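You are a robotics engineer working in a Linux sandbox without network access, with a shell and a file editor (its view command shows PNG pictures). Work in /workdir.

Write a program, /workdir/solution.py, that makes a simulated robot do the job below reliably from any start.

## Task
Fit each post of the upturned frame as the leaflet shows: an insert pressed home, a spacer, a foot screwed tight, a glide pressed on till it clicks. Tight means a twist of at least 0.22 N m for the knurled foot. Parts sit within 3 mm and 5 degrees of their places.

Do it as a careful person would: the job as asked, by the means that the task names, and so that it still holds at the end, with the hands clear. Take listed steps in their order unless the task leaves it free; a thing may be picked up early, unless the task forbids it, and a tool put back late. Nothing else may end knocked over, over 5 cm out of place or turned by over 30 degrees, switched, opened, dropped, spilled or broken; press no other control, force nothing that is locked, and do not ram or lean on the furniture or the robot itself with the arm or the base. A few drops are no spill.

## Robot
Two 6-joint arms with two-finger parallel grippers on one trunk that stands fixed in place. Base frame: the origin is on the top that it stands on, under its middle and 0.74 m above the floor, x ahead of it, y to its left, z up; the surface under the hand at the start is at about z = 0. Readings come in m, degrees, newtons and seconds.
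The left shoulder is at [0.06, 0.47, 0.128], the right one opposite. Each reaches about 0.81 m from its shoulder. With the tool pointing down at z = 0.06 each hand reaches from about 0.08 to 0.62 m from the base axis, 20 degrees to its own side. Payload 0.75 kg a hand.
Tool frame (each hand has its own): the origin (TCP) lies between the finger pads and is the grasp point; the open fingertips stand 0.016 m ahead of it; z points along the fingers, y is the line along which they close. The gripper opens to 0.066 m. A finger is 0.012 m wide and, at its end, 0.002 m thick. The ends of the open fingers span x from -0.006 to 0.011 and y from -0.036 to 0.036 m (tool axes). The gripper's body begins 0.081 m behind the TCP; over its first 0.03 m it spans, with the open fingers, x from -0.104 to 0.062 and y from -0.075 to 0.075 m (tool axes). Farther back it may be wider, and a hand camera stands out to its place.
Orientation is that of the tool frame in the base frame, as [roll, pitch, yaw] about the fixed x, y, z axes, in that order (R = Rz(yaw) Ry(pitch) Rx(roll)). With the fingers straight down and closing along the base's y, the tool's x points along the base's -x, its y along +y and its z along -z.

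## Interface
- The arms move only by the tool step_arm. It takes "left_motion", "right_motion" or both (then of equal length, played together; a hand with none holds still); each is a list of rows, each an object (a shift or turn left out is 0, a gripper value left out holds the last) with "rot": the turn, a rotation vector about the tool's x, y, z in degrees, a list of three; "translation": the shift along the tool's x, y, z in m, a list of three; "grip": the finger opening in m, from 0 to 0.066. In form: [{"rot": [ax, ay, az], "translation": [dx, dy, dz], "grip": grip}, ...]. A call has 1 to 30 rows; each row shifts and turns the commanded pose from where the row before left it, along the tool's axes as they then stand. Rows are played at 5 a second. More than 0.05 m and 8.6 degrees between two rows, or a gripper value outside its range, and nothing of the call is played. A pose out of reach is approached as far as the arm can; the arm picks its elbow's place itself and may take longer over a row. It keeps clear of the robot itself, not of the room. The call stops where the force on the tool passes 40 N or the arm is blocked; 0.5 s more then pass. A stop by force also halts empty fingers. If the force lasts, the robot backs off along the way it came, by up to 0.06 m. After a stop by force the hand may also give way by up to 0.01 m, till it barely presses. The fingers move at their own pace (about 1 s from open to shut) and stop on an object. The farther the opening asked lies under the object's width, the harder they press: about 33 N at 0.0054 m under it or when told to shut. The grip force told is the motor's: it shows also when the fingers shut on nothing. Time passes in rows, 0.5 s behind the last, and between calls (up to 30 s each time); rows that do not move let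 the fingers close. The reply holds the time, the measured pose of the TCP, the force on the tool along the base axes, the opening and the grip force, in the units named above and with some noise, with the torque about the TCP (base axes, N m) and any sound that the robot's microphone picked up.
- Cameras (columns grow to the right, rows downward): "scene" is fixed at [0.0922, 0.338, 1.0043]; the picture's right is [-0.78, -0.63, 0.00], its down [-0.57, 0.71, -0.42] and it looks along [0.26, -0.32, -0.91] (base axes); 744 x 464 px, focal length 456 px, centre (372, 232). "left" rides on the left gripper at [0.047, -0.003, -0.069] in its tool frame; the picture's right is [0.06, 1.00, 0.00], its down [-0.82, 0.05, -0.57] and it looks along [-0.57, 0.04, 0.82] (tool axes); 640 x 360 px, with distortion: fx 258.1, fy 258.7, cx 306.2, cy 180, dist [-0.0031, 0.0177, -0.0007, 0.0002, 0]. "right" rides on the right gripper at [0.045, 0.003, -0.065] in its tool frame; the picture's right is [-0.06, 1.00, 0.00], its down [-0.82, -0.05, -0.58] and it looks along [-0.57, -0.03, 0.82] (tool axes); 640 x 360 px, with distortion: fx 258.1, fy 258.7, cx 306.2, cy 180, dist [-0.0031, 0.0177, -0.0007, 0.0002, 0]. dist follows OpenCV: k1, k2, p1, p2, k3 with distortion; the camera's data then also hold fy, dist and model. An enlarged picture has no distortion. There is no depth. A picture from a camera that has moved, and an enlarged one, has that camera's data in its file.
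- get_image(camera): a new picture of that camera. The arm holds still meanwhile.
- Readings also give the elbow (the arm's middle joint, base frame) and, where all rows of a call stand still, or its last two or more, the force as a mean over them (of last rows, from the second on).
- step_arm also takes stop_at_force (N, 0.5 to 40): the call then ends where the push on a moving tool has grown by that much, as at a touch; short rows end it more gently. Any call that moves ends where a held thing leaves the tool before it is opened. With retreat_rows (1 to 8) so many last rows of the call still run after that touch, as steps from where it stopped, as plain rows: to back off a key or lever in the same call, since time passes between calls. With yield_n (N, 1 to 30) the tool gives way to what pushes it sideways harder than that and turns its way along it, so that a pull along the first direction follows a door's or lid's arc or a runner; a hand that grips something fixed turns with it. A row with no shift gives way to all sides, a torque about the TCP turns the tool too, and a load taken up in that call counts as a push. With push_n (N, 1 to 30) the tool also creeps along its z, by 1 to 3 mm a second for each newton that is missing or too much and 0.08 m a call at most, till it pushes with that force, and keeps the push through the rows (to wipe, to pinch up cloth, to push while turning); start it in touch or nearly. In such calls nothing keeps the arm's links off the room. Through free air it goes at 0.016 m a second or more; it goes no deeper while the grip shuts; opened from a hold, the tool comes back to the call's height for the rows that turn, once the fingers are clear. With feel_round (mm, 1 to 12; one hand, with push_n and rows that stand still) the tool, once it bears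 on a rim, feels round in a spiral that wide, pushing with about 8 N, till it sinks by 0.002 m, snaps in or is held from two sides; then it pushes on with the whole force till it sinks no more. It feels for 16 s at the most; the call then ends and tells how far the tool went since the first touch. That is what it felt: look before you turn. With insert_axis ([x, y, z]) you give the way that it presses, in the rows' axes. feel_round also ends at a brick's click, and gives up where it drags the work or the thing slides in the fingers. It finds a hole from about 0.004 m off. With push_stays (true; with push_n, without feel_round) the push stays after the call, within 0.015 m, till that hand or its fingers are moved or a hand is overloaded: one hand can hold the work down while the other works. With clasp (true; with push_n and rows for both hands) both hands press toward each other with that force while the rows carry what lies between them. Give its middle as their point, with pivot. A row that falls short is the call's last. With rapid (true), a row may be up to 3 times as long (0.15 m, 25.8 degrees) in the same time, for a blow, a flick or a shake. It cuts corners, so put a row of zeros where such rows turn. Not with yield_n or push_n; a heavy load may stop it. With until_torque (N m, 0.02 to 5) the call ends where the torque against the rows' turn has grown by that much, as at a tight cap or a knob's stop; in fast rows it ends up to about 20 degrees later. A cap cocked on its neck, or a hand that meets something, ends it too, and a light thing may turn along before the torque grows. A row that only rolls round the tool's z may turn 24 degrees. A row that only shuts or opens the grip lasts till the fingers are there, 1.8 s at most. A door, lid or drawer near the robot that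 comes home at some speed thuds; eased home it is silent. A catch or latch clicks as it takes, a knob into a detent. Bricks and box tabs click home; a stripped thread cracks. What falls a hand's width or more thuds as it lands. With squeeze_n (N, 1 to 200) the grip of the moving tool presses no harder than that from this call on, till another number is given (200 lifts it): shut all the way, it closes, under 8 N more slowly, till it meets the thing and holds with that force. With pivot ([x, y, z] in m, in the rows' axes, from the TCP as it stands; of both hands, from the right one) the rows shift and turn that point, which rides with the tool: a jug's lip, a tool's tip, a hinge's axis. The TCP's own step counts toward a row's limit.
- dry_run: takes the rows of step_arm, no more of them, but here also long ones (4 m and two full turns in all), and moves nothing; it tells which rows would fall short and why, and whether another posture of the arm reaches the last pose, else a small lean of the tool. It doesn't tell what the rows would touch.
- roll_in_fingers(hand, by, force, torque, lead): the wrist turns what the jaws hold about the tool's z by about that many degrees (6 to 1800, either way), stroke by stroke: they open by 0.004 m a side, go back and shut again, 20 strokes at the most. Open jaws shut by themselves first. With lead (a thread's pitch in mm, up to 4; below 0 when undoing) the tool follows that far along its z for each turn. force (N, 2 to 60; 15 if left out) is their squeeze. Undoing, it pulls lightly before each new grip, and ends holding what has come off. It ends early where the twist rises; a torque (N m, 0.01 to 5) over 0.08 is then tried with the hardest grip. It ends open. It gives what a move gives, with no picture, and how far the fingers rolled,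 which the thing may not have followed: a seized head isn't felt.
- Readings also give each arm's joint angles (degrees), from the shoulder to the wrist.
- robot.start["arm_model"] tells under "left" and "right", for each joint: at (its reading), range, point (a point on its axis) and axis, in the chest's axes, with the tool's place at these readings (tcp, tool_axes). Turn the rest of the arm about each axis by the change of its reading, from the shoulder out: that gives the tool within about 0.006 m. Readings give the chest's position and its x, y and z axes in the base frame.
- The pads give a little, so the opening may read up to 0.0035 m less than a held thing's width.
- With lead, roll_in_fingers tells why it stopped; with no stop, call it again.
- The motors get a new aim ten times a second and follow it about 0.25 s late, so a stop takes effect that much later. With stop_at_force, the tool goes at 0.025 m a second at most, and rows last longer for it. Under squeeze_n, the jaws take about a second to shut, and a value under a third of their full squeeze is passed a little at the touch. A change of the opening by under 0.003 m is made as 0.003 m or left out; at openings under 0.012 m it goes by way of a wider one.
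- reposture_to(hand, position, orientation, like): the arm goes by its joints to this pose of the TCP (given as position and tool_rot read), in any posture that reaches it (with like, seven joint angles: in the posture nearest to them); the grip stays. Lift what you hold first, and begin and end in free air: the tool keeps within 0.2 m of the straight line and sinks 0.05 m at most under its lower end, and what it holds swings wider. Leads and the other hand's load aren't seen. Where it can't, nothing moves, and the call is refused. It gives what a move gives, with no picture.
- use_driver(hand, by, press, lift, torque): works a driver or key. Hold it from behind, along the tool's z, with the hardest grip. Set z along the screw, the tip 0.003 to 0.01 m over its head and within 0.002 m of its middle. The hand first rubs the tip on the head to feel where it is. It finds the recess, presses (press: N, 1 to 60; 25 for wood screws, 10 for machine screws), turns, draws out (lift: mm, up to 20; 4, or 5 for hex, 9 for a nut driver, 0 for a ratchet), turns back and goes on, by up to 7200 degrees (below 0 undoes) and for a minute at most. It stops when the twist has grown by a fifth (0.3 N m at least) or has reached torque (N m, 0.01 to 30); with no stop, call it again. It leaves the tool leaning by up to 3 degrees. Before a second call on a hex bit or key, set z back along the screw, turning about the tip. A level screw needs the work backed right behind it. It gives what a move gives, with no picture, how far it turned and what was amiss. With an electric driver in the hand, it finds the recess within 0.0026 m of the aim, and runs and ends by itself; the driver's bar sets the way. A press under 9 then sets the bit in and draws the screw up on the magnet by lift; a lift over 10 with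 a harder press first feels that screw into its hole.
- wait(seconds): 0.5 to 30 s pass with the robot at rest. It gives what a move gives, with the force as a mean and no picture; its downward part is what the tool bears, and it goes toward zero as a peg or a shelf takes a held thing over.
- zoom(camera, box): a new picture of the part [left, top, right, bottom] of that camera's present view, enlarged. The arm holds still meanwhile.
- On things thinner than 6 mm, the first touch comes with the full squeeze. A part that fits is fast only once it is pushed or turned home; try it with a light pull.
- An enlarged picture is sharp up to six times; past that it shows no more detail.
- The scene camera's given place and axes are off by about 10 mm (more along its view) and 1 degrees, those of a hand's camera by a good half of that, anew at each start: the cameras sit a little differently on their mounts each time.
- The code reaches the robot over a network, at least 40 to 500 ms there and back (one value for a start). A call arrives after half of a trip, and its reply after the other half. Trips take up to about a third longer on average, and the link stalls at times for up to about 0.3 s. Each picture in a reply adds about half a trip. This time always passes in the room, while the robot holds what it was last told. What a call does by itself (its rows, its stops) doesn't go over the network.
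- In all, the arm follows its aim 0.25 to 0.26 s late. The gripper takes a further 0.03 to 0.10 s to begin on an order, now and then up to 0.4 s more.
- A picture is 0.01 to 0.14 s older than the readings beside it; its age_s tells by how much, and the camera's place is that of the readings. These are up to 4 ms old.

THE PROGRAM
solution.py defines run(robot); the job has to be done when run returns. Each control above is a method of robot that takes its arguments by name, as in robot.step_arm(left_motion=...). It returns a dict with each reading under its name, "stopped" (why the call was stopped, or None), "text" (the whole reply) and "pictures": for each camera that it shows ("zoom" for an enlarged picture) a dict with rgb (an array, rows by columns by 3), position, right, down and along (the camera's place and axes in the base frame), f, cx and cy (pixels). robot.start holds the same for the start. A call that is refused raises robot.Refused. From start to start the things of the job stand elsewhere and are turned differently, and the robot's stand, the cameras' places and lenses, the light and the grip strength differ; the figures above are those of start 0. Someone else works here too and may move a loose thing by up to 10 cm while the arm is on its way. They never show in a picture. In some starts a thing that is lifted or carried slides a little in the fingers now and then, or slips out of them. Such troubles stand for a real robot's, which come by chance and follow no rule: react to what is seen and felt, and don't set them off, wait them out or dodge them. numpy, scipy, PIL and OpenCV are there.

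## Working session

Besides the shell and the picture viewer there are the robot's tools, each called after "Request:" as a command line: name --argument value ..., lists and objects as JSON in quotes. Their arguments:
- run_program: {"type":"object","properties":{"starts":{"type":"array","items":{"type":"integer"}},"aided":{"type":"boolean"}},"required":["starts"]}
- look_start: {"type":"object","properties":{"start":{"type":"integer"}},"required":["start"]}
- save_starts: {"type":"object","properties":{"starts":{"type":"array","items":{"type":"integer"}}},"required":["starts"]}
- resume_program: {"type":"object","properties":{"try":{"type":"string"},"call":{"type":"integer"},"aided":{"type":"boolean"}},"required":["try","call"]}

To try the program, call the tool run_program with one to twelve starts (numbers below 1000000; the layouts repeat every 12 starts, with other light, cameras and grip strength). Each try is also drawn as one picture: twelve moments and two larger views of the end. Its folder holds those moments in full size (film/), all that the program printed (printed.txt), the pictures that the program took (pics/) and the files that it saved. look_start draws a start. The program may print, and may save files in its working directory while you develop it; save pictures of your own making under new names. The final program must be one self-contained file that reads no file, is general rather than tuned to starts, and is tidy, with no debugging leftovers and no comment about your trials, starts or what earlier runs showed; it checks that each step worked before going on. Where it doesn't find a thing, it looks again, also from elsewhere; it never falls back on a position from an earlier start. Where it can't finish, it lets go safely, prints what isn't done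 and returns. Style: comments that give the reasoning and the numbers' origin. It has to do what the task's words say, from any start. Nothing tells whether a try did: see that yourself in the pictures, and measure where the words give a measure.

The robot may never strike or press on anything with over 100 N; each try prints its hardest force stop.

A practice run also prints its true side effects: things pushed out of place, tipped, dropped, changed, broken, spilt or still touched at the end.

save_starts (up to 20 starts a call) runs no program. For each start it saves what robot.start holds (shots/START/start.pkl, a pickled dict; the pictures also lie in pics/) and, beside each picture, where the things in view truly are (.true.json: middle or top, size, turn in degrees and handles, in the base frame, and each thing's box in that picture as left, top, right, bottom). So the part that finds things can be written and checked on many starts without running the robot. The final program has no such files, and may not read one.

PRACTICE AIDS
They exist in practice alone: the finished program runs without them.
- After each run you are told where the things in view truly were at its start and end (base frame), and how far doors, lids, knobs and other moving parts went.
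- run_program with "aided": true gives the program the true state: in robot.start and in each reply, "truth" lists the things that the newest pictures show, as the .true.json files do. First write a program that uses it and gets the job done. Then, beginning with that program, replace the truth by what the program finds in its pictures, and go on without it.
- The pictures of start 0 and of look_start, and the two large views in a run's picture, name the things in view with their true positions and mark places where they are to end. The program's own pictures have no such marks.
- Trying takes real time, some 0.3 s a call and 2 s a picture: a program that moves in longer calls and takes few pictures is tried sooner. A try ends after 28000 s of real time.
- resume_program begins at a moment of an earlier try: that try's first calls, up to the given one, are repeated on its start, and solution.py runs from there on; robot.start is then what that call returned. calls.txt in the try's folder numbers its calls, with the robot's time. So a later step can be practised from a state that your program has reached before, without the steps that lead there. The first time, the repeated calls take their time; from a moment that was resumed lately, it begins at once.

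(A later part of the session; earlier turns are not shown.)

```bash
cd /workdir/dev; cat src/00* 2>/dev/null; cat src/10_geometry.py src/20_shapes.py src/30_view.py
```

```text
import copy
import functools
import itertools

import cv2
import numpy as np
from scipy.optimize import least_squares, linear_sum_assignment
from scipy.spatial.transform import Rotation

MM = 0.001
DEG = np.pi / 180
UP = np.array([0.0, 0.0, 1.0])


class Trouble(Exception):
    """A step did not work out; the text says what was seen or felt."""


# ---------------------------------------------------------------------------
# Poses (4 x 4 matrices)
# ---------------------------------------------------------------------------

def pose(rotation=np.eye(3), position=(0, 0, 0)):
    matrix = np.eye(4)
    matrix[:3, :3], matrix[:3, 3] = rotation, position
    return matrix


def shift(x=0.0, y=0.0, z=0.0):
    return pose(position=(x, y, z))


def turn_x(angle):
    c, s = np.cos(angle), np.sin(angle)
    return np.array([[1, 0, 0, 0], [0, c, -s, 0], [0, s, c, 0], [0, 0, 0, 1.0]])


def turn_y(angle):
    c, s = np.cos(angle), np.sin(angle)
    return np.array([[c, 0, s, 0], [0, 1, 0, 0], [-s, 0, c, 0], [0, 0, 0, 1.0]])


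def turn_z(angle):
    c, s = np.cos(angle), np.sin(angle)
    return np.array([[c, -s, 0, 0], [s, c, 0, 0], [0, 0, 1, 0], [0, 0, 0, 1.0]])


def inverse(matrix):
    return pose(matrix[:3, :3].T, -matrix[:3, 3] @ matrix[:3, :3])


def from_vector(vector):
    """The pose for six numbers: a shift and a rotation vector."""
    return pose(cv2.Rodrigues(np.array(vector[3:], float))[0], vector[:3])


def to_vector(matrix):
    return np.r_[matrix[:3, 3], Rotation.from_matrix(matrix[:3, :3]).as_rotvec()]


def between(first, second, share):
    return first @ from_vector(share * to_vector(inverse(first) @ second))


def place(matrix, points):
    return np.asarray(points) @ matrix[:3, :3].T + matrix[:3, 3]


def unit(vectors):
    return vectors / np.maximum(np.linalg.norm(vectors, axis=-1, keepdims=True), 1e-12)


def wrap(angle, period=2 * np.pi):
    return (angle + period / 2) % period - period / 2


def heading(vector):
    return np.arctan2(vector[1], vector[0])


def lean(matrix):
    """The angle between a pose's z axis and the vertical."""
    return np.arccos(np.clip(matrix[2, 2], -1, 1))


def distance(first, second):
    return np.linalg.norm(first[:3, 3] - second[:3, 3])


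def tool_attitude(azimuth, tilt=0.0):
    """Fingers down and closing across the azimuth, then tilted to point along it."""
    return turn_z(azimuth) @ turn_y(np.pi - tilt)


# ---------------------------------------------------------------------------
# Shapes
# ---------------------------------------------------------------------------

class Prism:
    """A rounded rectangle (a disc, if all rounding) drawn out along its own z; sizes in mm."""

    def __init__(self, half_x, half_y, radius, bottom, top, at=np.eye(4), rims=True):
        self.core = np.array([half_x - radius, half_y - radius]) * MM
        self.radius, self.ends = radius * MM, (bottom * MM, top * MM)
        self.at, self.rims = at, rims
        # For ray casting it is the inside of 24 side planes and two end planes.
        around = np.arange(24) * np.pi / 12
        sides = np.c_[np.cos(around), np.sin(around), np.zeros(24)]
        reach = np.abs(sides[:, :2]) @ self.core + self.radius * np.cos(np.pi / 24)
        self.normals = np.vstack([sides, UP, -UP]) @ at[:3, :3].T
        self.offsets = np.r_[reach, self.ends[1], -self.ends[0]] + self.normals @ at[:3, 3]

    def moved(self, by):
        other = copy.copy(self)
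        other.at, other.normals = by @ self.at, self.normals @ by[:3, :3].T
        other.offsets = self.offsets + other.normals @ by[:3, 3]
        return other

    def entry(self, eye, rays):
        """How many ray lengths from the eye each ray enters; infinite where it misses."""
        slope = rays @ self.normals.T
        cross = (self.offsets - self.normals @ eye) / np.where(slope == 0, 1e-12, slope)
        first = np.where(slope < 0, cross, -np.inf).max(axis=1)
        last = np.where(slope >= 0, cross, np.inf).min(axis=1)
        return np.where((first < last) & (last > 0), first, np.inf)

    def gap(self, points):
        """The distance of points from the surface, negative inside."""
        local = place(inverse(self.at), points)
        side = np.abs(local[..., :2]) - self.core
        side = (np.linalg.norm(np.maximum(side, 0), axis=-1)
                + np.minimum(side.max(axis=-1), 0) - self.radius)
        end = np.maximum(self.ends[0] - local[..., 2], local[..., 2] - self.ends[1])
        return (np.hypot(np.maximum(side, 0), np.maximum(end, 0))
                + np.minimum(np.maximum(side, end), 0))

    def section(self, step):
        """Points round the cross-section and their outward normals."""
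        points, normals = [], []
        on_arc = max(2, int(np.ceil(self.radius * np.pi / 2 / step)))
        for quarter, signs in enumerate([(1, 1), (-1, 1), (-1, -1), (1, -1)]):
            angles = (quarter + (np.arange(on_arc) + 0.5) / on_arc) * np.pi / 2
            normals.append(np.c_[np.cos(angles), np.sin(angles)])
            points.append(self.core * signs + self.radius * normals[-1])
            normal, along = turn_z((quarter + 1) * np.pi / 2)[:2, :2].T
            length = 2 * self.core[quarter % 2]
            count = int(round(length / step))
            normals.append(np.tile(normal, (count, 1)))
            points.append(self.core * signs + self.radius * normal
                          + np.outer((np.arange(count) + 0.5) / max(count, 1) * length, along))
        return np.vstack(points), np.vstack(normals)

    def ring(self, height, step):
        """The cross-section at a height: points, tangents and outward directions."""
        points, normals = self.section(step)
        outward = np.c_[normals, np.zeros(len(points))]
        return np.c_[points, np.full(len(points), height)], np.cross(UP, outward), outward

    def outline(self, eye, step):
        """Where the surface turns away from the eye: points, tangents, outward directions."""
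        eye = place(inverse(self.at), eye)
        pieces = []
        for height, sign in zip(self.ends, (-1, 1)) if self.rims else ():
            points, tangents, outward = self.ring(height, step)
            side_seen = ((eye - points) * outward).sum(axis=1) > 0
            keep = side_seen != ((eye[2] - height) * sign > 0)
            pieces.append((points[keep], tangents[keep], outward[keep] + sign * UP))
        around = (np.arange(360) + 0.5) * DEG
        normals = np.c_[np.cos(around), np.sin(around)]
        points = np.sign(normals) * self.core + self.radius * normals
        seen = ((eye[:2] - points) * normals).sum(axis=1) > 0
        heights = np.arange(self.ends[0] + step / 2, self.ends[1], step)
        ones = np.ones((len(heights), 1))
        for i in np.flatnonzero(seen != np.roll(seen, -1)):
            i = i if seen[i] else (i + 1) % 360
            pieces.append((np.c_[ones * points[i], heights], ones * UP,
                           ones * np.r_[normals[i], 0]))
        pieces.append((np.zeros((0, 3)),) * 3)
        points, tangents, outward = (np.vstack(part) for part in zip(*pieces))
        return place(self.at, points), tangents @ self.at[:3, :3].T, outward @ self.at[:3, :3].T


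def disc(radius, bottom, top):
    return Prism(radius, radius, radius, bottom, top)


def square(half, radius, bottom, top, at=np.eye(4)):
    return Prism(half, half, radius, bottom, top, at)


class Shape:
    """Solid prisms of some paint, and the edges by which a picture shows where they are.

    Marks are further rings that show on it: (prism, height in mm, side it is seen from, how many
    mm it may lie under the surface). Edges below `lowest` (mm) are left out.
    """

    def __init__(self, solids, paint=None, marks=(), lowest=-np.inf):
        self.solids, self.marks, self.lowest = solids, list(marks), lowest * MM
        self.solid_paints, self.mark_paints = [paint] * len(solids), [paint] * len(marks)

    def joined(self, other, at):
        both = copy.copy(self)
        both.solids = self.solids + [solid.moved(at) for solid in other.solids]
        both.marks = self.marks + [(prism.moved(at), *rest) for prism, *rest in other.marks]
        both.solid_paints = self.solid_paints + other.solid_paints
        both.mark_paints = self.mark_paints + other.mark_paints
        return both

    def entries(self, eye, rays):
        return np.array([solid.entry(eye, rays) for solid in self.solids])

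    def entry(self, eye, rays):
        return self.entries(eye, rays).min(axis=0)

    def gap(self, points):
        return np.min([solid.gap(points) for solid in self.solids], axis=0)

    def edges(self, eye, step, pixel):
        """Edge points, tangents, normals of their planes of sight, and which rim black things."""
        pieces = [solid.outline(eye, step) for solid in self.solids]
        for prism, height, side, _ in self.marks:
            points, tangents, outward = prism.ring(height * MM, step)
            points = place(prism.at, points)
            # At a grazing angle a ring cannot be told from its neighbours.
            facing = unit(eye - points)[:, 2] * side > 0.35
            pieces.append((points[facing], tangents[facing], outward[facing]))
        counts = [len(piece[0]) for piece in pieces]
        paints = np.repeat(self.solid_paints + self.mark_paints, counts)
        sunk = np.repeat([np.nan] * len(self.solids) + [mark[3] * MM for mark in self.marks], counts)
        points, tangents, outward = (np.vstack(part) for part in zip(*pieces))
        rays = points - eye
        ranges = np.linalg.norm(rays, axis=1)
        normals = unit(np.cross(rays, tangents))
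        normals *= np.sign((normals * outward).sum(axis=1))[:, None]
        # An outline shows only where something of another paint lies beside it.
        aside = normals * ranges[:, None] * pixel
        beside = np.minimum(self.entries(eye, rays + aside), self.entries(eye, rays + 4 * aside))
        free = ~(np.isfinite(beside) & (np.array(self.solid_paints)[:, None] == paints)).any(axis=0)
        covered = (1 - self.entry(eye, rays + aside / 4)) * ranges
        keep = np.where(np.isnan(sunk), free & (covered < 2 * MM), ~free & (covered < 0.5 * MM + 2 * sunk))
        keep &= points[:, 2] > self.lowest
        return points[keep], tangents[keep], normals[keep], (np.isnan(sunk) & (paints == "black"))[keep]


POST_TOP = 120 * MM
POST_PLACES = [shift(x * MM, y * MM) for x, y in [(125, 75), (-125, 75), (-125, -75), (125, -75)]]


def frame_shape():
    solids = [square(19, 4, 0, 120, at) for at in POST_PLACES]
    for half_width, half_height, height in [(12.5, 15, 15.3), (9.8, 10.8, 80)]:
        for side in (1, -1):
            for half_length, aside, azimuth in [(104, 75, 0), (54, 125, np.pi / 2)]:
                at = turn_z(azimuth) @ shift(0, side * aside * MM, height * MM) @ turn_y(np.pi / 2)
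                solids.append(Prism(half_height, half_width, 6, -half_length, half_length, at,
                                    rims=False))
    # Near the table the glossy paint fades into the frame's own shadow.
    return Shape(solids, "black", lowest=14)


FRAME = frame_shape()

# The leaflet is an A3 board that leans back; its origin is the middle of its foot.
LEAFLET_LEAN = turn_y(27 * DEG)
LEAFLET = Shape([Prism(1, 210, 0.5, 0, 297, LEAFLET_LEAN)], "white")
LEAFLET_STAND = Shape([Prism(45, 205, 1, -60, 200, LEAFLET_LEAN @ shift(46 * MM)),
                       Prism(50, 205, 1, 0, 90, shift(140 * MM))])

# The parts as they stand when fitted, each with its origin at its lower end; measured in close-ups.
INSERT = Shape([square(19, 4, 20, 29), square(15.5, 2, 0, 20)], "black",
               marks=[(disc(9, 0, 0), 26, 1, 3)])
SPACER = Shape([disc(13, 0, 12)], "brass",
               marks=[(disc(6.3, 0, 0), 12, 1, 0), (disc(6.3, 0, 0), 0, -1, 0)])
FOOT = Shape([disc(5, 0, 22), disc(20.5, 22, 34.2), disc(14.3, 34, 40)], "steel",
             marks=[(disc(13.7, 0, 0), 40, 1, 0), (disc(20.2, 0, 0), 34.2, 1, 0), (disc(20.2, 0, 0), 22, -1, 0)])
GLIDE = Shape([disc(19.4, 0, 11.5)], "red")

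# ---------------------------------------------------------------------------
# Pictures
# ---------------------------------------------------------------------------

def camera_pose(picture):
    axes = np.array([picture["right"], picture["down"], picture["along"]]).T
    return pose(Rotation.from_matrix(axes).as_matrix(), picture["position"])


def sample(image, pixels):
    """The image's values at pixel positions of any array shape."""
    flat = np.clip(pixels, -1e4, 1e4).astype(np.float32).reshape(-1, 2)
    # cv2.remap wants a map of moderate width and height.
    padded = np.resize(flat, (len(flat) // 256 + 1, 256, 2))
    values = cv2.remap(image, padded, None, cv2.INTER_LINEAR, borderMode=cv2.BORDER_REPLICATE)
    values = values.reshape(-1, *image.shape[2:])[:len(flat)]
    return values.reshape(pixels.shape[:-1] + image.shape[2:])


DARK_LEVEL = 25     # grey levels; keeps the grain in black areas from counting as edges
FAINT_EDGE = 0.07   # the smallest relative step over two pixels that stands out from the grain


class View:
    """A picture with its camera, and the maps that things are looked for in."""

    def __init__(self, picture):
        self.rgb = np.asarray(picture["rgb"])
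        self.pose = camera_pose(picture)
        self.focal = np.array([picture["f"], picture.get("fy", picture["f"])], float)
        # The given centre counts from the picture's corner, arrays from the first pixel's middle.
        self.centre = np.array([picture["cx"], picture["cy"]]) - 0.5
        self.distortion = np.array(picture.get("dist", np.zeros(5)), float)
        self.size = np.array(self.rgb.shape[1::-1])
        self.hidden = np.zeros(self.rgb.shape[:2], np.uint8)

    @property
    @functools.lru_cache(maxsize=6)
    def channels(self):
        """Brightness, redness and yellowness.

        Steps in them are later divided by the brightness around, so that shade and exposure
        matter little; colour counts more, since a shadow's edge has none.
        """
        red, green, blue = np.moveaxis(cv2.GaussianBlur(self.rgb.astype(np.float32), (0, 0), 0.7), 2, 0)
        return np.dstack([(red + green + blue) / 3, red - green, (red + green) / 2 - blue])

    @property
    def eye(self):
        return self.pose[:3, 3]

    def project(self, points):
        points = place(inverse(self.pose), points)
        flat = points[..., :2] / np.maximum(points[..., 2:], 1e-3)
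        x, y = flat[..., 0], flat[..., 1]
        k1, k2, p1, p2, k3 = self.distortion
        r2 = np.minimum(x * x + y * y, 4.0)
        radial = 1 + r2 * (k1 + r2 * (k2 + r2 * k3))
        bent = np.stack([x * radial + 2 * p1 * x * y + p2 * (r2 + 2 * x * x),
                         y * radial + 2 * p2 * x * y + p1 * (r2 + 2 * y * y)], axis=-1)
        return bent * self.focal + self.centre

    def rays(self, pixels):
        flat = ((np.asarray(pixels, float) - self.centre) / self.focal).reshape(-1, 1, 2)
        flat = cv2.undistortPoints(flat, np.eye(3), self.distortion)[:, 0]
        return np.c_[flat, np.ones(len(flat))] @ self.pose[:3, :3].T

    def on_level(self, pixels, height):
        """Where the pixels' rays meet a level plane."""
        rays = self.rays(pixels)
        return self.eye + rays * (height - self.eye[2]) / np.minimum(rays[:, 2:], -1e-3)

    def shows(self, points, blockers=()):
        """Which points lie in the picture, behind neither the fingers nor a blocker."""
        pixels = self.project(points)
        seen = np.all((pixels > 2) & (pixels < self.size - 3), axis=-1)
        seen &= sample(self.hidden, pixels) == 0
        for thing in blockers:
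            back = inverse(thing.pose)
            eye = place(back, self.eye)
            seen[seen] = thing.shape.entry(eye, place(back, points[seen]) - eye) > 1
        return seen

    @functools.lru_cache(maxsize=3)
    def edge_field(self):
        """Per pixel the direction across the edge there, as a doubled angle of length up to 1."""
        level = cv2.GaussianBlur(self.channels[..., 0], (0, 0), 1.5)[..., None] + DARK_LEVEL
        dx = cv2.Sobel(self.channels, cv2.CV_32F, 1, 0, scale=0.25) / level
        dy = cv2.Sobel(self.channels, cv2.CV_32F, 0, 1, scale=0.25) / level
        field = np.dstack([(dx * dx - dy * dy).sum(axis=2), (2 * dx * dy).sum(axis=2)])
        field /= (dx * dx + dy * dy).sum(axis=2)[..., None] + (2 * FAINT_EDGE) ** 2
        field[self.hidden > 0] = 0
        return cv2.GaussianBlur(field, (0, 0), 1.0)


class Thing:
    """A shape at a pose."""

    def __init__(self, shape, at):
        self.shape, self.pose = shape, at

    def gap(self, points):
        return self.shape.gap(place(inverse(self.pose), points))


class Edges:
    """The edges that a thing should show in a view, as short pieces."""

    def __init__(self, view, thing, blockers=(), spacing=3.0):
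        eye = place(inverse(thing.pose), view.eye)
        pixel = 1 / view.focal[0]
        step = np.clip(spacing * pixel * np.linalg.norm(eye), 0.8 * MM, 4 * MM)
        points, tangents, normals, black = thing.shape.edges(eye, step, pixel)
        self.total = len(points)
        points = place(thing.pose, points)
        seen = view.shows(points, blockers)
        self.view, self.points = view, points[seen]
        self.normals = normals[seen] @ thing.pose[:3, :3].T
        self.rising = black[seen]
        self.pixels = view.project(self.points)
        tiny = 0.1 * MM
        along = unit(view.project(self.points + tiny * tangents[seen] @ thing.pose[:3, :3].T) - self.pixels)
        across = along[:, ::-1] * [1, -1]
        gain = ((view.project(self.points + tiny * self.normals) - self.pixels) * across).sum(axis=1)
        self.across, self.gain = across * np.sign(gain)[:, None], np.abs(gain) / tiny

    def slopes(self, about):
        """Pixels that each piece moves outward per shift and turn in the axes of a pose."""
        local, normals = place(inverse(about), self.points), self.normals @ about[:3, :3]
        return np.c_[normals, np.cross(local, normals)] * self.gain[:, None]

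    def offsets(self, window):
        """How far outward the picture's edge lies from each piece, and how strong it is."""
        steps = np.arange(-window - 1.5, window + 1.6, 0.5)
        profile = sample(self.view.channels,
                         self.pixels[:, None] + steps[:, None] * self.across[:, None])
        change = profile[:, 4:] - profile[:, :-4]
        strength = np.linalg.norm(change, axis=2)
        # A black thing is darker than whatever lies behind it.
        strength[self.rising] = np.maximum(change[self.rising, :, 0], 0)
        steps = steps[2:-2]
        level = (profile[:, 4:, 0] + profile[:, :-4, 0]) / 2 + DARK_LEVEL
        before, here, after = strength[:, :-2], strength[:, 1:-1], strength[:, 2:]
        peaks = np.where((here >= before) & (here > after), here / level[:, 1:-1], 0)
        rows = np.arange(len(peaks))
        best = np.argmax(np.sqrt(peaks) * np.exp(-0.5 * (steps[1:-1] / window) ** 2), axis=1)
        before, here, after = before[rows, best], here[rows, best], after[rows, best]
        vertex = 0.25 * (before - after) / np.minimum(before - 2 * here + after, -1e-6)
        return steps[best + 1] + np.clip(vertex, -0.25, 0.25), peaks[rows, best]

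    def agreement(self, moves):
        """For each move (a pose applied in the base frame): how well the picture bears it out."""
        moved = np.einsum("hij,nj->hni", moves[:, :3, :3], self.points) + moves[:, None, :3, 3]
        x, y = self.across.T
        field = sample(self.view.edge_field(), self.view.project(moved))
        return (field * np.c_[x * x - y * y, 2 * x * y]).sum(axis=(1, 2))


class Fit:
    """A thing's pose refined on the edges in some views.

    `spread` tells how far it may lie from where it was thought to be, as standard deviations of
    shift and turn in the axes of the pose `about`. `quality` is the share of its visible edges
    that the pictures show within a pixel, `seen` the share of its edges that is in view.
    """

    def __init__(self, views, thing, spread, about=None, blockers=(), windows=(4, 2.5, 1.5, 1.5),
                 start=None):
        about = thing.pose if about is None else about
        rest = inverse(about) @ thing.pose
        prior = np.diag(1 / np.maximum(spread, 1e-6) ** 2)
        self.shape, self.pose = thing.shape, thing.pose if start is None else start
        for window in windows:
            edges = [Edges(view, self, blockers) for view in views]
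            moved = self.pose @ inverse(rest)
            slopes = np.vstack([each.slopes(moved) for each in edges])
            offsets, strengths = np.hstack([each.offsets(window) for each in edges])
            so_far, step = to_vector(inverse(about) @ moved), np.zeros(6)
            # Neighbouring pieces err alike, so each counts as a measurement good to 1 pixel.
            for scale in window * np.array([1, 0.6, 0.35, 0.25, 0.25]):
                misses = offsets - slopes @ step
                weights = (strengths > FAINT_EDGE) / (1 + (misses / scale) ** 2)
                self.information = slopes.T @ (slopes * weights[:, None])
                step = np.linalg.solve(self.information + prior,
                                       slopes.T @ (weights * offsets) - prior @ so_far)
            self.pose = moved @ from_vector(step) @ rest
        self.count = len(offsets)
        self.support = ((strengths > FAINT_EDGE) & (np.abs(offsets - slopes @ step) < 1)).sum()
        self.quality = self.support / max(self.count, 1)
        self.seen = self.count / max(sum(each.total for each in edges), 1)

    def gap(self, points):
        return self.shape.gap(place(inverse(self.pose), points))
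```

```bash
cd /workdir/dev; cat src/40_arm.py src/50_room.py
```

```text
# ---------------------------------------------------------------------------
# Arms
# ---------------------------------------------------------------------------

OPEN = 0.066
# How far each joint trails its aim for friction; measured on long moves in free air.
FRICTION = np.array([0.22, 0.36, 0.4, 0.08, 0.07, 0.3]) * DEG
# The joints' springs in N m per radian; from aim and force readings while pressing on a post.
STIFFNESS = np.array([43, 265, 227, 10, 37, 10])
FINGERTIP = np.array([4, 0, 16]) * MM     # the middle between the fingers' ends, in the tool frame
# A finger as its hand's camera sees it; y counts outward from the pad.
FINGER_OUTLINE = np.array([[9, 0, 16], [-1, 0, 16], [19.5, 24, -35], [-29, 10, -45],
                           [19.5, 90, -35], [-29, 90, -45]]) * MM


class Link:
    """The robot, its newest readings, and the sounds heard since `heard` was last emptied."""

    def __init__(self, robot):
        self.robot, self.readings, self.heard = robot, robot.start, ""

    def call(self, name, **arguments):
        try:
            reply = getattr(self.robot, name)(**arguments)
        except self.robot.Refused as refusal:
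            raise Trouble(f"{name} was refused: {refusal}") from None
        if "left_position" in reply:
            self.readings = reply
        self.heard += str(reply.get("heard", ""))
        if reply.get("heard") or reply.get("stopped"): P('    !',self.robot.n,reply.get("heard"),reply.get("stopped")) #D
        return reply


class Arm:
    """One arm: its geometry, what its readings are off by, and how to move it.

    Joint vectors hold: turn of the base, lean of the upper arm, bend of the elbow, roll of the
    forearm, bend of the wrist, roll of the tool. They are always as the motors read them; poses
    are always the true ones unless named "read".
    """

    def __init__(self, link, side):
        self.link, self.side = link, side
        start = link.robot.start
        model = start["arm_model"][side]
        points = np.array(model["point"])
        self.shoulder = points[1] + start["chest position"]
        self.lengths = np.linalg.norm(np.diff([*points[[1, 3, 5]], model["tcp"]], axis=0), axis=1)
        # Six joint offsets, the shift of the arm's base, and shift and turn of the camera.
        self.errors, self.calibrated = np.zeros(15), False
        self.aim = self.solve(self.read_pose(), np.zeros(6))
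        ranges = np.array(model["range"])[[0, 1, 3, 4, 5, 6]] * DEG
        pitching = np.array([0, 1, 1, 0, 1, 0])
        zero = (self.aim - np.array(model["at"])[[0, 1, 3, 4, 5, 6]] * DEG) * pitching
        self.limits = ranges + zero[:, None]
        self.mount = inverse(self.read_pose()) @ camera_pose(start["pictures"][side])
        # The joints are sent to `goal` by aiming at `aim`; `sense` is the way that each last moved.
        self.goal, self.sense, self.bias = self.aim, np.zeros(6), np.zeros(6)
        self.sure = self.parked = False
        self.pressing, self.load = 0.0, None
        self.first_view = self.view(start["pictures"][side])

    def links(self, joints):
        """Elbow, wrist and tool pose for joint angles."""
        base, upper, bend, roll, wrist_bend, tool_roll = joints
        elbow = shift(*self.shoulder) @ turn_z(base) @ turn_y(upper) @ shift(z=self.lengths[0])
        wrist = elbow @ turn_y(bend) @ shift(z=self.lengths[1])
        tool = wrist @ turn_z(roll) @ turn_y(wrist_bend) @ turn_z(tool_roll) @ shift(z=self.lengths[2])
        return elbow[:3, 3], wrist[:3, 3], tool

    def solve(self, tool, near):
        """Joint angles for a tool pose (elbow up); beyond the arm's length the elbow is straight."""
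        upper, fore, hand = self.lengths
        wrist = tool[:3, 3] - hand * tool[:3, 2] - self.shoulder
        span = np.linalg.norm(wrist)
        cosine = np.clip((span ** 2 - upper ** 2 - fore ** 2) / (2 * upper * fore), -1, 1)
        base, bend = heading(wrist), np.arccos(cosine)
        rise = np.arccos(wrist[2] / span) - np.arctan2(fore * np.sin(bend), upper + fore * cosine)
        rest = (turn_z(base) @ turn_y(rise + bend)).T @ pose(tool[:3, :3])
        joints = np.array([base, rise, bend, np.arctan2(rest[1, 2], rest[0, 2]), lean(rest),
                           np.arctan2(rest[2, 1], -rest[2, 0])])
        return near + wrap(joints - near)

    def tool_at(self, joints, errors=None):
        errors = self.errors if errors is None else errors
        return shift(*errors[6:9]) @ self.links(joints + errors[:6])[2]

    def camera_at(self, joints, errors=None):
        errors = self.errors if errors is None else errors
        return self.tool_at(joints, errors) @ self.mount @ from_vector(errors[9:])

    def solve_true(self, tool, near=np.zeros(6)):
        return self.solve(shift(*-self.errors[6:9]) @ tool, near) - self.errors[:6]

    def joints_for(self, tool, spare=6 * DEG):
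        """Joint angles that put the tool there with some range to spare, or None."""
        joints = self.solve_true(tool)
        within = np.all((joints > self.limits[:, 0] + spare) & (joints < self.limits[:, 1] - spare))
        # A nearly straight elbow or wrist swings about for small moves of the tool.
        return joints if within and min(joints[2], joints[4]) > 2.5 * spare else None

    def reading(self, name):
        return self.link.readings[f"{self.side}_{name}"]

    def read_pose(self):
        attitude = Rotation.from_euler("xyz", self.reading("tool_rot"), degrees=True)
        return pose(attitude.as_matrix(), self.reading("position"))

    @property
    def joints(self):
        return self.solve(self.read_pose(), self.aim)

    @property
    def tool(self):
        return self.tool_at(self.joints)

    @property
    def opening(self):
        return self.reading("grip_width")

    def lead(self, joints):
        """How far the aim has to lie from joint angles for the joints to come to rest there."""
        elbow, wrist, tool = self.links(joints)
        forearm, hand = wrist - elbow, tool[:3, 2]
        across = turn_z(joints[0])[:3, 1]
        axes = [across, across, unit(forearm), unit(np.cross(forearm, hand))]
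        # Weights pull on the shoulder, elbow, forearm and wrist; these levers give degrees of sag.
        weights = [2.3 * (elbow - self.shoulder) + 1.7 * forearm + 0.25 * hand,
                   1.8 * forearm + 0.25 * hand, 0.6 * hand, 0.6 * hand]
        sag = (np.cross(weights, UP) * axes).sum(axis=1) * DEG
        # What the fingertips press on bends the joints the other way. Aiming lower instead would
        # push sideways as well, by up to half as much.
        levers = place(tool, FINGERTIP) - np.array([self.shoulder, elbow, wrist, wrist])
        give = (np.cross(levers, UP) * axes).sum(axis=1) * self.pressing / STIFFNESS[1:5]
        return np.r_[0, sag - give, 0] + FRICTION * self.sense + self.bias

    def rows_through(self, path, pace=1.0):
        """Rows that take the joints along a path, of at most 30 mm and 6 degrees times the pace."""
        rows, last = [], self.links(self.aim)[2]
        for goal in path:
            fine = [self.links(joints)[2] for joints in np.linspace(self.goal, goal, 5)]
            steps = np.array([to_vector(inverse(a) @ b) for a, b in zip(fine, fine[1:])])
            length = 4 * max(np.linalg.norm(steps[:, :3], axis=1).max() / (30 * MM),
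                             np.linalg.norm(steps[:, 3:], axis=1).max() / (6 * DEG))
            self.sense = np.where(np.abs(goal - self.goal) > 0.06 * DEG, np.sign(goal - self.goal), self.sense)
            for joints in np.linspace(self.goal, goal, int(length / pace) + 2)[1:]:
                self.aim = joints + self.lead(joints)
                following = self.links(self.aim)[2]
                step = to_vector(inverse(last) @ following)
                rows.append({"translation": step[:3].tolist(), "rot": (step[3:] / DEG).tolist()})
                last = following
            self.goal = goal
        return rows

    def play(self, rows, **options):
        for first in range(0, len(rows), 30):
            reply = self.link.call("step_arm", **{f"{self.side}_motion": rows[first:first + 30]},
                                   **options)
            if reply["stopped"] or "push_n" in options or "yield_n" in options:
                self.lose_aim()
                break
        return reply

    def lose_aim(self):
        """After a stop or a felt move, the robot aims at about where the tool has got to."""
        self.goal, self.sure, self.pressing = self.joints, False, 0.0
        self.aim = self.goal + self.lead(self.goal)

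    def regain_aim(self):
        """Rows only shift the aim, so where it is unknown it is set anew; only in free air."""
        if not self.sure:
            self.goal, self.sense, self.bias = self.joints, np.zeros(6), np.zeros(6)
            self.aim = self.goal + self.lead(self.goal)
            aim = self.links(self.aim)[2]
            self.link.call("reposture_to", hand=self.side, position=aim[:3, 3].tolist(),
                           orientation=Rotation.from_matrix(aim[:3, :3]).as_euler("xyz", degrees=True).tolist(),
                           like=list(self.reading("joint angles")))
            self.sure = True

    def follow(self, path, pace=1.0, **options):
        return self.play(self.rows_through(path, pace), **options)

    def line(self, *tools):
        """Joint vectors along straight lines from the present goal through tool poses."""
        path, joints = [], self.goal
        for start, end in zip((self.tool_at(joints), *tools), tools):
            for share in np.linspace(0, 1, int(distance(start, end) / (25 * MM)) + 2)[1:]:
                joints = self.solve_true(between(start, end, share), joints)
                path.append(joints)
        return path

    def go(self, *tools, pace=0.4, **options):
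        return self.follow(self.line(*tools), pace, **options)

    def miss(self, tool):
        """Where the fingertips are from where they should be."""
        return place(self.tool, FINGERTIP) - place(tool, FINGERTIP)

    def come_down_to(self, tool, tolerance, tries=4, back=UP):
        """Come slowly to a pose from 8 mm back, again and again with the aim put right, until it is met.

        Small nudges make a joint stick and jump; the end of a slow, steady move repeats to 0.7 mm.
        """
        for attempt in range(tries):
            rows = self.rows_through(self.line(shift(*8 * MM * back) @ tool), 0.25)
            reply = self.play(rows + self.rows_through(self.line(tool), 0.1), stop_at_force=25)
            miss = self.miss(tool)
            if reply["stopped"] or miss @ back > 6 * MM:
                raise Trouble(f"the {self.side} hand met something {miss @ back / MM:.0f} mm too early")
            if np.linalg.norm(miss - 0.3 * (miss @ back) * back) < tolerance * (1 + attempt / 4) or attempt == tries - 1:
                return
            self.bias = self.bias + 0.8 * (self.goal - self.joints)
            self.goal = self.joints

    def press(self, force):
        """Go over gently to pressing straight down with about that force; gives the force read."""
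        rows = []
        for self.pressing in np.linspace(self.pressing, force, int(abs(force - self.pressing) / 3) + 2)[1:]:
            rows += self.rows_through([self.goal])
        self.play(rows + [{}] * 3)
        return self.reading("ft_force")[2]

    def grip(self, opening, **options):
        return self.play([{"grip": float(opening)}], **options)

    def look(self):
        return self.view(self.link.call("get_image", camera=self.side)["pictures"][self.side])

    def view(self, picture):
        view = View(picture)
        view.arm, view.opening = self, self.opening
        view.joints = self.solve(view.pose @ inverse(self.mount), self.aim)
        return self.register(view)

    def preview(self, joints):
        """A stand-in for the view from other joint angles, to tell what it would show."""
        view = copy.copy(self.first_view)
        view.pose = self.camera_at(joints)
        return view

    def register(self, view):
        """Give a view its camera's true pose, and blank out the fingers."""
        view.pose, view.hidden = self.camera_at(view.joints), np.zeros_like(view.hidden)
        for side in (1, -1):
            corners = (FINGER_OUTLINE + [0, view.opening / 2, 0]) * [1, side, 1]
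            pixels = view.project(place(self.tool_at(view.joints), corners))
            cv2.fillConvexPoly(view.hidden, cv2.convexHull(pixels.round().astype(np.int32)), 255)
        # The fingers are 0.09 m from the camera, so each mm that it is off moves them 3 pixels.
        margin = 6 if self.calibrated else 25
        view.hidden = cv2.dilate(view.hidden, cv2.getStructuringElement(cv2.MORPH_ELLIPSE, (2 * margin + 1,) * 2))
        return view


# ---------------------------------------------------------------------------
# Keeping clear
# ---------------------------------------------------------------------------

CLUTTER_TOP = 45 * MM    # nothing that lies about on the table (tubes, block, parts) is higher
BODY_MARGIN = 5 * MM     # the hand's body is known less well than its fingertips

# Spheres (x, y, z, radius in mm, tool frame) round crossbar, cameras, motor and wrist.
HAND_BODY = np.array([(x, y, -96, 19) for x in (-9, 9) for y in (-58, -29, 0, 29, 58)]
                     + [(-88, 0, -108, 31), (-50, 0, -118, 22), (49, 0, -80, 18),
                        (-6, 0, -120, 36), (0, 0, -160, 32)]) * MM


def finger_spheres(opening):
    """Spheres round the two wedge-shaped fingers."""
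    spheres = []
    for back in (1, 8, 17, 28, 40, 54, 74):
        radius = 1 + 0.235 * min(back, 60)
        low, high = max(-2 - 0.44 * back, -27), min(9 + 0.3 * back, 25)
        spheres += [(x, side * (opening / 2 / MM + radius), 16 - back, radius)
                    for x in np.linspace(low + radius, high - radius, 3) for side in (1, -1)]
    return np.array(spheres) * MM


def block(x_range, y_range, top):
    """An upright box on the table, as an obstacle; sizes in m."""
    (x0, x1), (y0, y1) = x_range, y_range
    box = Prism((x1 - x0) / 2 / MM, (y1 - y0) / 2 / MM, 1, -100, top / MM)
    return Thing(Shape([box]), shift((x0 + x1) / 2, (y0 + y1) / 2))


class Room:
    """What is known to stand on the table, and ways round it."""

    def __init__(self, arms):
        self.arms = arms
        mount = Shape([disc(105, 0, 25), disc(75, 0, 150)])
        self.robot = [Thing(Shape([disc(50, 0, 900)]), np.eye(4))]
        self.robot += [Thing(mount, shift(*arm.shoulder[:2])) for arm in arms]
        # Until frame and leaflets are found, all the space that they might take up is avoided.
        self.unexplored = [block((-1, 1), (-1, 1), 0.15), block((0.49, 1), (-1, 1), 0.28)]
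        self.frame, self.leaflet = None, []
        self.loose, self.fitted = [], []
        # Tool poses at which a grasp has failed, and the place where a part last went missing.
        self.balked, self.lost_at = [], None

    def tall_things(self):
        return ([self.frame] if self.frame else []) + self.leaflet + self.fitted

    def clearance(self, arm, path, opening, ignore=(), load=None):
        """For each joint vector, how far the arm (with a load) is from everything."""
        fingers = finger_spheres(opening)
        if load:
            fingers = np.vstack([fingers, load.spheres()])
        hand = np.vstack([fingers, HAND_BODY])
        centres = []
        for joints in path:
            elbow, wrist, tool = arm.links(joints + arm.errors[:6])
            centres.append(np.vstack([place(tool, hand[:, :3]), np.linspace(wrist, elbow, 6)]))
        centres = np.array(centres) + arm.errors[6:9]
        radii = np.r_[fingers[:, 3], HAND_BODY[:, 3] + BODY_MARGIN, np.full(6, 35 * MM + BODY_MARGIN)]
        gaps = centres[..., 2] - np.where(np.arange(len(radii)) < len(fingers), -np.inf, CLUTTER_TOP / 2)
        for thing in self.robot + self.unexplored + self.tall_things() + self.loose:
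            if thing not in ignore:
                gaps = np.minimum(gaps, thing.gap(centres))
        return (gaps - radii).min(axis=1)

    def route(self, arm, goal):
        """Joint vectors that lead to the goal: straight, or over a higher and higher arch."""
        start, opening = arm.joints, arm.opening
        ends = self.clearance(arm, [start, goal], opening, load=arm.load)
        tips = [place(arm.tool_at(joints), FINGERTIP)[2] for joints in (start, goal)]
        for lifts in sorted(itertools.product((0, 6, 12, 20, 30, 42), repeat=2), key=sum):
            # Leaning the upper arm back lifts the hand and never takes it out of reach.
            vias = [joints - [0, lift * DEG, 0, 0, 0, 0] for joints, lift in zip((start, goal), lifts)]
            corners = [start, *vias, goal]
            path = np.vstack([np.linspace(a, b, int(np.abs(b - a) @ JOINT_LEVERS / (20 * MM)) + 2)
                              for a, b in zip(corners, corners[1:])])
            if path[:, 1].min() < arm.limits[1, 0] + 6 * DEG:
                continue
            # The tool trails and sags on the way, so it needs 25 mm, and less only near its ends.
            along = np.r_[0, np.cumsum(np.abs(np.diff(path, axis=0)) @ JOINT_LEVERS)]
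            needed = np.minimum(25 * MM, np.minimum(ends[0] + along / 8, ends[1] + (along[-1] - along) / 8))
            heights = np.array([place(arm.tool_at(joints), FINGERTIP)[2] for joints in path])
            if (np.all(heights > min(2 * CLUTTER_TOP, *tips) - 3 * MM)
                    and np.all(self.clearance(arm, path, opening, load=arm.load) > needed - 3 * MM)):
                return [*vias, goal]
        raise Trouble(f"the {arm.side} hand has no free way")

    def travel(self, arm, goal):
        """Take an arm to joint angles; the other one makes way first."""
        for other in self.arms:
            if other is not arm and not other.parked:
                self.park(other)
        self.move(arm, goal)

    def move(self, arm, goal):
        arm.regain_aim()
        arm.bias, arm.parked = np.zeros(6), False
        stopped = arm.follow(self.route(arm, goal))["stopped"]
        if stopped:
            raise Trouble(f"the {arm.side} arm was stopped on its way: {stopped}")

    def park(self, arm):
        """Put the hand high up, ahead of its own shoulder and a little outward."""
        outward = np.sign(arm.shoulder[1]) * 12 * DEG
        spot = arm.shoulder[:2] + 0.28 * np.array([np.cos(outward), np.sin(outward)])
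        self.move(arm, arm.joints_for(shift(*spot, 0.30) @ tool_attitude(outward, 15 * DEG)))
        arm.parked = True


# About how far each joint moves the hand's outermost parts per radian.
JOINT_LEVERS = np.array([0.5, 0.5, 0.35, 0.2, 0.2, 0.12])
```

```bash
cd /workdir/dev; cat src/60_survey.py
```

```text
# ---------------------------------------------------------------------------
# Maps of the table
# ---------------------------------------------------------------------------

CELL = 5 * MM
GRID = np.stack(np.meshgrid(np.arange(-0.05, 0.8, CELL), np.arange(-0.8, 0.8, CELL), indexing="ij"), -1)


def level(height, cells=GRID):
    return np.concatenate([cells, np.full(cells.shape[:-1] + (1,), height)], axis=-1)


@functools.lru_cache(maxsize=6)
def shades(view):
    """Per pixel: brightness, redness and yellowness, each as a share of the table's.

    The table's colour is taken from the picture itself, as light and colour cast differ.
    """
    brightness = view.channels[..., 0] + 5
    colour = view.channels[..., 1:] / brightness[..., None]
    wooden = ((view.hidden == 0) & (colour[..., 0] > 0.08) & (colour[..., 0] < 0.45)
              & (colour[..., 1] > 0.2) & (brightness > 50))
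    maps = np.dstack([brightness, colour])
    return maps / (np.median(maps[wooden], axis=0) if wooden.any() else (150, 0.2, 0.4))


def ramp(values, zero, one):
    return np.clip((values - zero) / (one - zero), 0, 1).astype(np.float32)


def darkness(view):
    return ramp(shades(view)[..., 0], 0.65, 0.45)


def woodenness(view):
    brightness, red, yellow = np.moveaxis(shades(view), 2, 0)
    return ramp(np.hypot(red - 1, yellow - 1), 0.7, 0.4) * ramp(brightness, 0.4, 0.55)


def whiteness(view):
    brightness, red, yellow = np.moveaxis(shades(view), 2, 0)
    return ramp(yellow, 0.7, 0.5) * ramp(red, 1.0, 0.7) * ramp(brightness, 0.9, 1.1)


TIDY = 0.02    # specks in the wood make up less than this share of a spot


def clutter(view, spot, blockers):
    """The share of the table within 35 mm of a spot that shows edges or is not of its wood."""
    offsets = np.array([(x, y, 0) for x in range(-35, 36, 2) for y in range(-35, 36, 2) if np.hypot(x, y) < 35])
    points = spot + offsets * MM
    # Points just beside a blocker would count its edges, so those are left out as well.
    seen = np.all([view.shows(points + aside * 8 * MM, blockers) for aside in np.vstack([np.eye(3)[:2], -np.eye(3)[:2]])], axis=0)
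    pixels = view.project(points[seen])
    odd = (sample(woodenness(view), pixels) < 0.5) | (np.linalg.norm(sample(view.edge_field(), pixels), axis=1) > 0.15)
    return odd.mean() if seen.mean() > 0.3 else 1.0


def likely_places(views, clues, yaws, count):
    """The poses on the table at which points of a thing look most as they should.

    Each clue is a function that rates a view's pixels from 0 to 1, points of the thing, and the
    weight of their mean rating.
    """
    layers = []
    for rating, points, weight in clues:
        rated = [(view, rating(view)) for view in views]
        for height in np.unique(points[:, 2]):
            cells = level(height)
            seen = [view.shows(cells) for view in views]
            total = sum(shown * (sample(image, view.project(cells)) - 0.5)
                        for shown, (view, image) in zip(seen, rated))
            layer = weight / len(points) * total / np.maximum(sum(seen), 1)
            layers.append((layer, points[points[:, 2] == height]))
    scores = np.zeros((len(yaws),) + GRID.shape[:2])
    for score, yaw in zip(scores, yaws):
        for layer, points in layers:
            for step in np.round(place(turn_z(yaw), points)[:, :2] / CELL).astype(int):
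                score += np.roll(layer, -step, axis=(0, 1))
    scores[:, GRID[..., 1] < AREA_Y[0] + 0.15] = -np.inf
    places = []
    for _ in range(count):
        turn, row, column = np.unravel_index(scores.argmax(), scores.shape)
        places.append(shift(*GRID[row, column]) @ turn_z(yaws[turn]))
        scores[:, np.linalg.norm(GRID - GRID[row, column], axis=-1) < 30 * MM] = -np.inf
    return places


def ring_points(half_x, half_y, height):
    """Points round a level rectangle; sizes in mm."""
    return Prism(half_x, half_y, 1, 0, 0).ring(height * MM, 25 * MM)[0]


# ---------------------------------------------------------------------------
# Finding the frame, and the arms' errors by it
# ---------------------------------------------------------------------------

# What joint offsets, the arm's base and the camera's mount may be off by, from the robot's data.
ERROR_SPREAD = np.r_[np.array([1.5, 1.5, 1.5, 2.5, 2.5, 2.5]) * DEG, np.full(3, 6 * MM),
                     np.full(3, 7 * MM), np.full(3, 0.6 * DEG)]


def sight_frame(view, guess):
    """The frame as one view shows it, if the camera is up to 7 degrees off; None if it isn't there."""
    edges = Edges(view, Thing(FRAME, guess), spacing=5)
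    angles = np.arange(-7, 7.1, 0.5) * DEG
    turns = np.array(list(itertools.product(angles, angles, np.array([-3, 0, 3]) * DEG)))
    moves = np.tile(np.eye(4), (len(turns), 1, 1))
    moves[:, :3, :3] = Rotation.from_rotvec(turns).as_matrix()
    moves = view.pose @ moves @ inverse(view.pose)
    scores, fits = edges.agreement(moves), []
    for _ in range(4):
        best = scores.argmax()
        scores[np.abs(turns - turns[best])[:, :2].max(axis=1) < 1.2 * DEG] = -np.inf
        fit = Fit([view], Thing(FRAME, moves[best] @ guess), np.r_[np.full(3, 30 * MM), np.full(3, 8 * DEG)],
                  windows=(8, 6, 4, 4, 2.5, 1.5, 1.5))
        fits.append(fit)
        if fit.quality > 0.85:
            break
    fit = max(fits, key=lambda fit: fit.quality)
    return fit if fit.quality > 0.7 and fit.seen > 0.4 else None


def find_frame(views):
    """The frame in the newest view: a black rectangle of rails and posts round an open middle."""
    posts = np.array([place(at, [0, 0, height]) for at in POST_PLACES for height in (0.05, 0.11)])
    clues = [(darkness, ring_points(125, 75, 80), 1), (darkness, ring_points(125, 75, 15), 1),
             (darkness, posts, 1), (darkness, ring_points(60, 15, 50), -0.5),
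             (darkness, ring_points(190, 140, 50), -1.5)]
    for guess in likely_places(views, clues, np.arange(0, 180, 5) * DEG, 3):
        fit = sight_frame(views[-1], guess)
        if fit:
            return guess, fit
    return None, None


def calibrate(arm, sightings, frame, frame_spread):
    """Set the arm's errors so that all its sightings show one frame, standing on the table."""
    measured = []
    for view, seen, information in sightings:
        # The model is good to about 0.3 mm and 0.1 degrees, however sharp the picture is.
        floor = np.diag(np.r_[np.full(3, 0.3 * MM), np.full(3, 0.1 * DEG)] ** 2)
        weight = np.linalg.cholesky(np.linalg.inv(np.linalg.inv(information + np.eye(6)) + floor)).T
        measured.append((view.joints, inverse(seen), weight))

    def frame_at(unknowns):
        x, y, yaw = unknowns[15:] * frame_spread * [1, 1, 5]
        return frame @ shift(x, y) @ turn_z(yaw)

    def misses(unknowns):
        errors, at = unknowns[:15] * ERROR_SPREAD, frame_at(unknowns)
        return np.concatenate([unknowns] + [
            weight @ to_vector(unseen @ inverse(arm.camera_at(joints, errors)) @ at)
            for joints, unseen, weight in measured])

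    result = least_squares(misses, np.r_[arm.errors / ERROR_SPREAD, 0, 0, 0], loss="soft_l1", f_scale=2)
    arm.errors = result.x[:15] * ERROR_SPREAD
    return frame_at(result.x), np.abs(result.fun[18:]).reshape(-1, 6).max(axis=1)


def find_leaflet(views, blockers):
    """The leaflet: a white board with bare table before and beside its foot."""
    def unless_dark(rating):
        # What is dark is the frame in front of it, and tells nothing either way.
        return lambda view: rating(view) + darkness(view) / 2

    along = range(-200, 201, 25)
    board = place(LEAFLET_LEAN, np.array([(0, y, z) for y in along for z in (15, 80)]) * MM)
    before = np.array([(-20, y, 0) for y in along]) * MM
    beside = np.array([(x, y, 0) for x in (10, 30, 50) for y in (-230, 230)]) * MM
    clues = [(unless_dark(whiteness), board, 3), (unless_dark(woodenness), before, 1),
             (unless_dark(woodenness), beside, 1)]
    for guess in likely_places(views, clues, np.arange(-30, 31, 3) * DEG, 6):
        fit = Fit(views, Thing(LEAFLET, guess), np.array([20, 30, 0.1, 0.1, 30, 60]) * MM,
                  blockers=blockers, windows=(12, 8, 5, 3, 2))
        if fit.quality > 0.5:
            return fit
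    return None


# ---------------------------------------------------------------------------
# Looking round
# ---------------------------------------------------------------------------

# The stretch of table that belongs to this job; another job is laid out to the right of it.
AREA_X, AREA_Y = (0.02, 0.72), (-0.42, 0.64)
AREA = level(20 * MM, np.array(list(itertools.product(np.arange(*AREA_X, 0.035), np.arange(*AREA_Y, 0.035)))))


class Survey:
    """Chooses where to look from, and keeps the views of the table."""

    def __init__(self, room):
        self.room, self.views = room, []
        self.random = np.random.default_rng(0)

    def viewpoints(self, arm, count):
        """Joint angles, drawn at random, for looks at the table from a safe height."""
        found = []
        while len(found) < count:
            drawn = []
            for x, y, z, azimuth, tilt in self.random.uniform(
                    (0.12, -0.4, 0.22, -np.pi, -10 * DEG), (0.55, 0.65, 0.32, np.pi, 40 * DEG), (200, 5)):
                joints = arm.joints_for(shift(x, y, z) @ tool_attitude(azimuth, tilt))
                # The hand stays out of the other one's parking place and keeps its forearm unrolled.
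                if joints is not None and y * np.sign(arm.shoulder[1]) > -0.2 and abs(joints[3]) < 50 * DEG:
                    drawn.append(joints)
            found += [joints for joints, gap in zip(drawn, self.room.clearance(arm, drawn, OPEN))
                      if gap > 30 * MM]
        return found[:count]

    def look_from(self, arm, joints):
        self.room.travel(arm, joints)
        self.views.append(arm.look())
        return self.views[-1]

    def coverage(self, view):
        """How well a view shows each spot of the area: in full up to 0.35 m, where a spacer is 19 pixels wide."""
        ranges = np.linalg.norm(AREA - view.eye, axis=1)
        return view.shows(AREA, self.room.tall_things()) * ramp(ranges, 0.6, 0.35)

    def look_at_most_of(self, wanted, arms):
        """Take the view that shows most of what is wanted, and scale down what it has shown."""
        options = [(arm, joints) for arm in arms for joints in self.viewpoints(arm, 60)]
        view = self.look_from(*max(options, key=lambda option: wanted @ self.coverage(option[0].preview(option[1]))))
        wanted *= 1 - 0.8 * self.coverage(view)
        return view

    def calibrate_on_frame(self, arm, frame, frame_spread):
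        """Look at the frame from eight postures that differ as much as they can."""
        corners = np.vstack([ring_points(140, 90, 30), ring_points(125, 75, 120)])
        sightings, visited = [], []
        for _ in range(14):
            options = self.viewpoints(arm, 150)
            shown = np.array([arm.preview(joints).shows(place(frame, corners)).mean()
                              * (distance(arm.camera_at(joints), frame) < 0.48) for joints in options])
            options = [joints for joints, share in zip(options, shown) if share >= min(0.55, 0.8 * shown.max())]
            visited.append(max(options, key=lambda joints: min(
                (np.linalg.norm((joints - other) * [3, 2, 2, 1.5, 2, 0.7]) for other in visited), default=0)))
            view = self.look_from(arm, visited[-1])
            fit = sight_frame(view, frame) or find_frame([view])[1]
            if fit:
                # The frame looks the same when turned half round.
                seen = fit.pose if fit.pose[:3, 0] @ frame[:3, 0] > 0 else fit.pose @ turn_z(np.pi)
                sightings.append((view, inverse(view.pose) @ seen, fit.information))
                frame, misses = calibrate(arm, sightings, frame, frame_spread)
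                if (misses < 3).sum() >= 8:
                    break
        if len(sightings) < 5:
            raise Trouble(f"the {arm.side} camera does not make out the frame")
        # With the errors known, each view is fitted again from close by, with narrower masks.
        arm.calibrated = True
        views = [arm.register(view) for view, _, _ in sightings]
        fits = [Fit([view], Thing(FRAME, frame), np.r_[np.full(3, 5 * MM), np.full(3, 2 * DEG)]) for view in views]
        frame, _ = calibrate(arm, [(view, inverse(view.pose) @ fit.pose, fit.information)
                                   for view, fit in zip(views, fits) if fit.quality > 0.6], frame, frame_spread)
        for view in self.views + [arm.first_view]:
            if view.arm is arm:
                arm.register(view)
        return frame

    def explore(self):
        """Find frame and leaflet, and what both arms are off by."""
        room = self.room
        left, right = room.arms
        # The frame has to be within both arms' reach, so the search starts between them.
        wanted = np.exp(-np.linalg.norm(AREA[:, :2] - (0.33, 0.1), axis=1) / 0.15)
        for _ in range(10):
            frame, fit = find_frame([self.look_at_most_of(wanted, [left])])
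            if fit:
                break
        else:
            raise Trouble("the frame was not found")
        frame = self.calibrate_on_frame(left, frame, 30 * MM)
        room.frame = Thing(FRAME, self.calibrate_on_frame(right, frame, 0.3 * MM))
        wanted = np.exp(-np.abs(AREA[:, 0] - 0.55) / 0.1)
        for _ in range(6):
            self.look_at_most_of(wanted, room.arms)
            leaflet = find_leaflet(self.views, [room.frame])
            if leaflet:
                break
        else:
            raise Trouble("the leaflet, which the hands have to keep clear of, was not found")
        self.mark_leaflet(leaflet)

    def mark_leaflet(self, leaflet):
        """It leans back against the wall, and more of its kind may stand beyond the area."""
        room = self.room
        room.leaflet, front = [leaflet, Thing(LEAFLET_STAND, leaflet.pose)], leaflet.pose[0, 3]
        room.unexplored = [block((front + 0.22, 1), (-1, 1), 1), block((front - 0.02, 1), (-1, AREA_Y[0] + 0.03), 0.28),
                           block((0, 1), (-1, AREA_Y[0]), 0.07), None]
        self.mark_table_edge()

    def bare_table(self):
        """A map of where the views show the table's wood; what lies or stands there hides it."""
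        cells = level(0)
        total, count = np.zeros(GRID.shape[:2]), np.zeros(GRID.shape[:2])
        for view in self.views:
            seen = view.shows(cells) & (np.linalg.norm(cells - view.eye, axis=-1) < 0.7)
            total += seen * sample(woodenness(view), view.project(cells))
            count += seen
        return total / np.maximum(count, 1)

    def mark_table_edge(self):
        """A sink stands left of the table, with its rim 0.13 m higher."""
        wooden = (self.bare_table() > 0.5)[(GRID[:, 0, 0] > 0.2) & (GRID[:, 0, 0] < 0.6)]
        edge = GRID[0, wooden.mean(axis=0) > 0.25, 1].max()
        self.room.unexplored[-1] = block((0.15, 1), (edge + 25 * MM, 1), 0.15)

    def find_frame_again(self):
        """Where the frame stands now that it may have been moved."""
        frame = self.room.frame.pose
        wanted = np.exp(-np.linalg.norm(AREA[:, :2] - frame[:2, 3], axis=1) / 0.1)
        self.room.unexplored.append(block(frame[0, 3] + np.array([-0.28, 0.28]), frame[1, 3] + np.array([-0.28, 0.28]), 0.17))
        try:
            for _ in range(6):
                view = self.look_at_most_of(wanted, [arm for arm in self.room.arms if not arm.load])
                fit = sight_frame(view, frame) or find_frame([view])[1]
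                if fit:
                    seen = shift(*fit.pose[:2, 3]) @ turn_z(heading(fit.pose[:, 0]))
                    seen = Fit([view], Thing(FRAME, seen), spread((10, 10, 1), (0.3, 0.3, 3)), windows=(12, 8, 4, 2.5, 1.5))
                    if seen.quality > 0.6:
                        # Of its two like ends, each post is taken to be the one nearer its old place.
                        yaw = heading(frame[:, 0])
                        return shift(*seen.pose[:2, 3]) @ turn_z(yaw + wrap(heading(seen.pose[:, 0]) - yaw, np.pi))
        finally:
            self.room.unexplored.pop()
        raise Trouble("the frame was not found again")

    def search(self, kind):
        """Look for a part: first where one went missing, then everywhere."""
        room, fresh = self.room, []
        wanted = np.full(len(AREA), 0.02)
        if room.lost_at is not None:
            wanted += np.exp(-np.linalg.norm(AREA[:, :2] - room.lost_at[:2], axis=1) / 0.08)
        for _ in range(12):
            fresh.append(self.look_at_most_of(wanted, room.arms))
            find_parts(room, kind, fresh[-1:], fresh, 4)
            if any(part.kind is kind for part in room.loose):
                return
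        raise Trouble(f"no {kind.name} was found")

    def free_spots(self, arms):
        """Spots that the views show to be bare, those nearest to the arms first."""
        room, spots = self.room, level(0, AREA[:, :2])
        gaps = np.min([thing.gap(spots + 20 * MM * UP) for thing in room.robot + room.unexplored + room.tall_things() + room.loose], axis=0)
        inside = np.abs(place(inverse(room.frame.pose), spots)[:, :2]) < (0.15, 0.1)
        spots = spots[(gaps > 55 * MM) & ~inside.all(axis=1) & (spots[:, 0] > 0.1)]
        # An arm is at its most exact about 0.35 m from its shoulder.
        strain = np.max([np.abs(np.linalg.norm(spots[:, :2] - arm.shoulder[:2], axis=1) - 0.35) for arm in arms], axis=0)
        for spot in spots[np.argsort(strain)][:120]:
            views = nearest_views(self.views, FEET, spot, room.tall_things())
            if views and np.median([clutter(view, spot, room.tall_things()) for view in views]) < TIDY:
                yield spot
```

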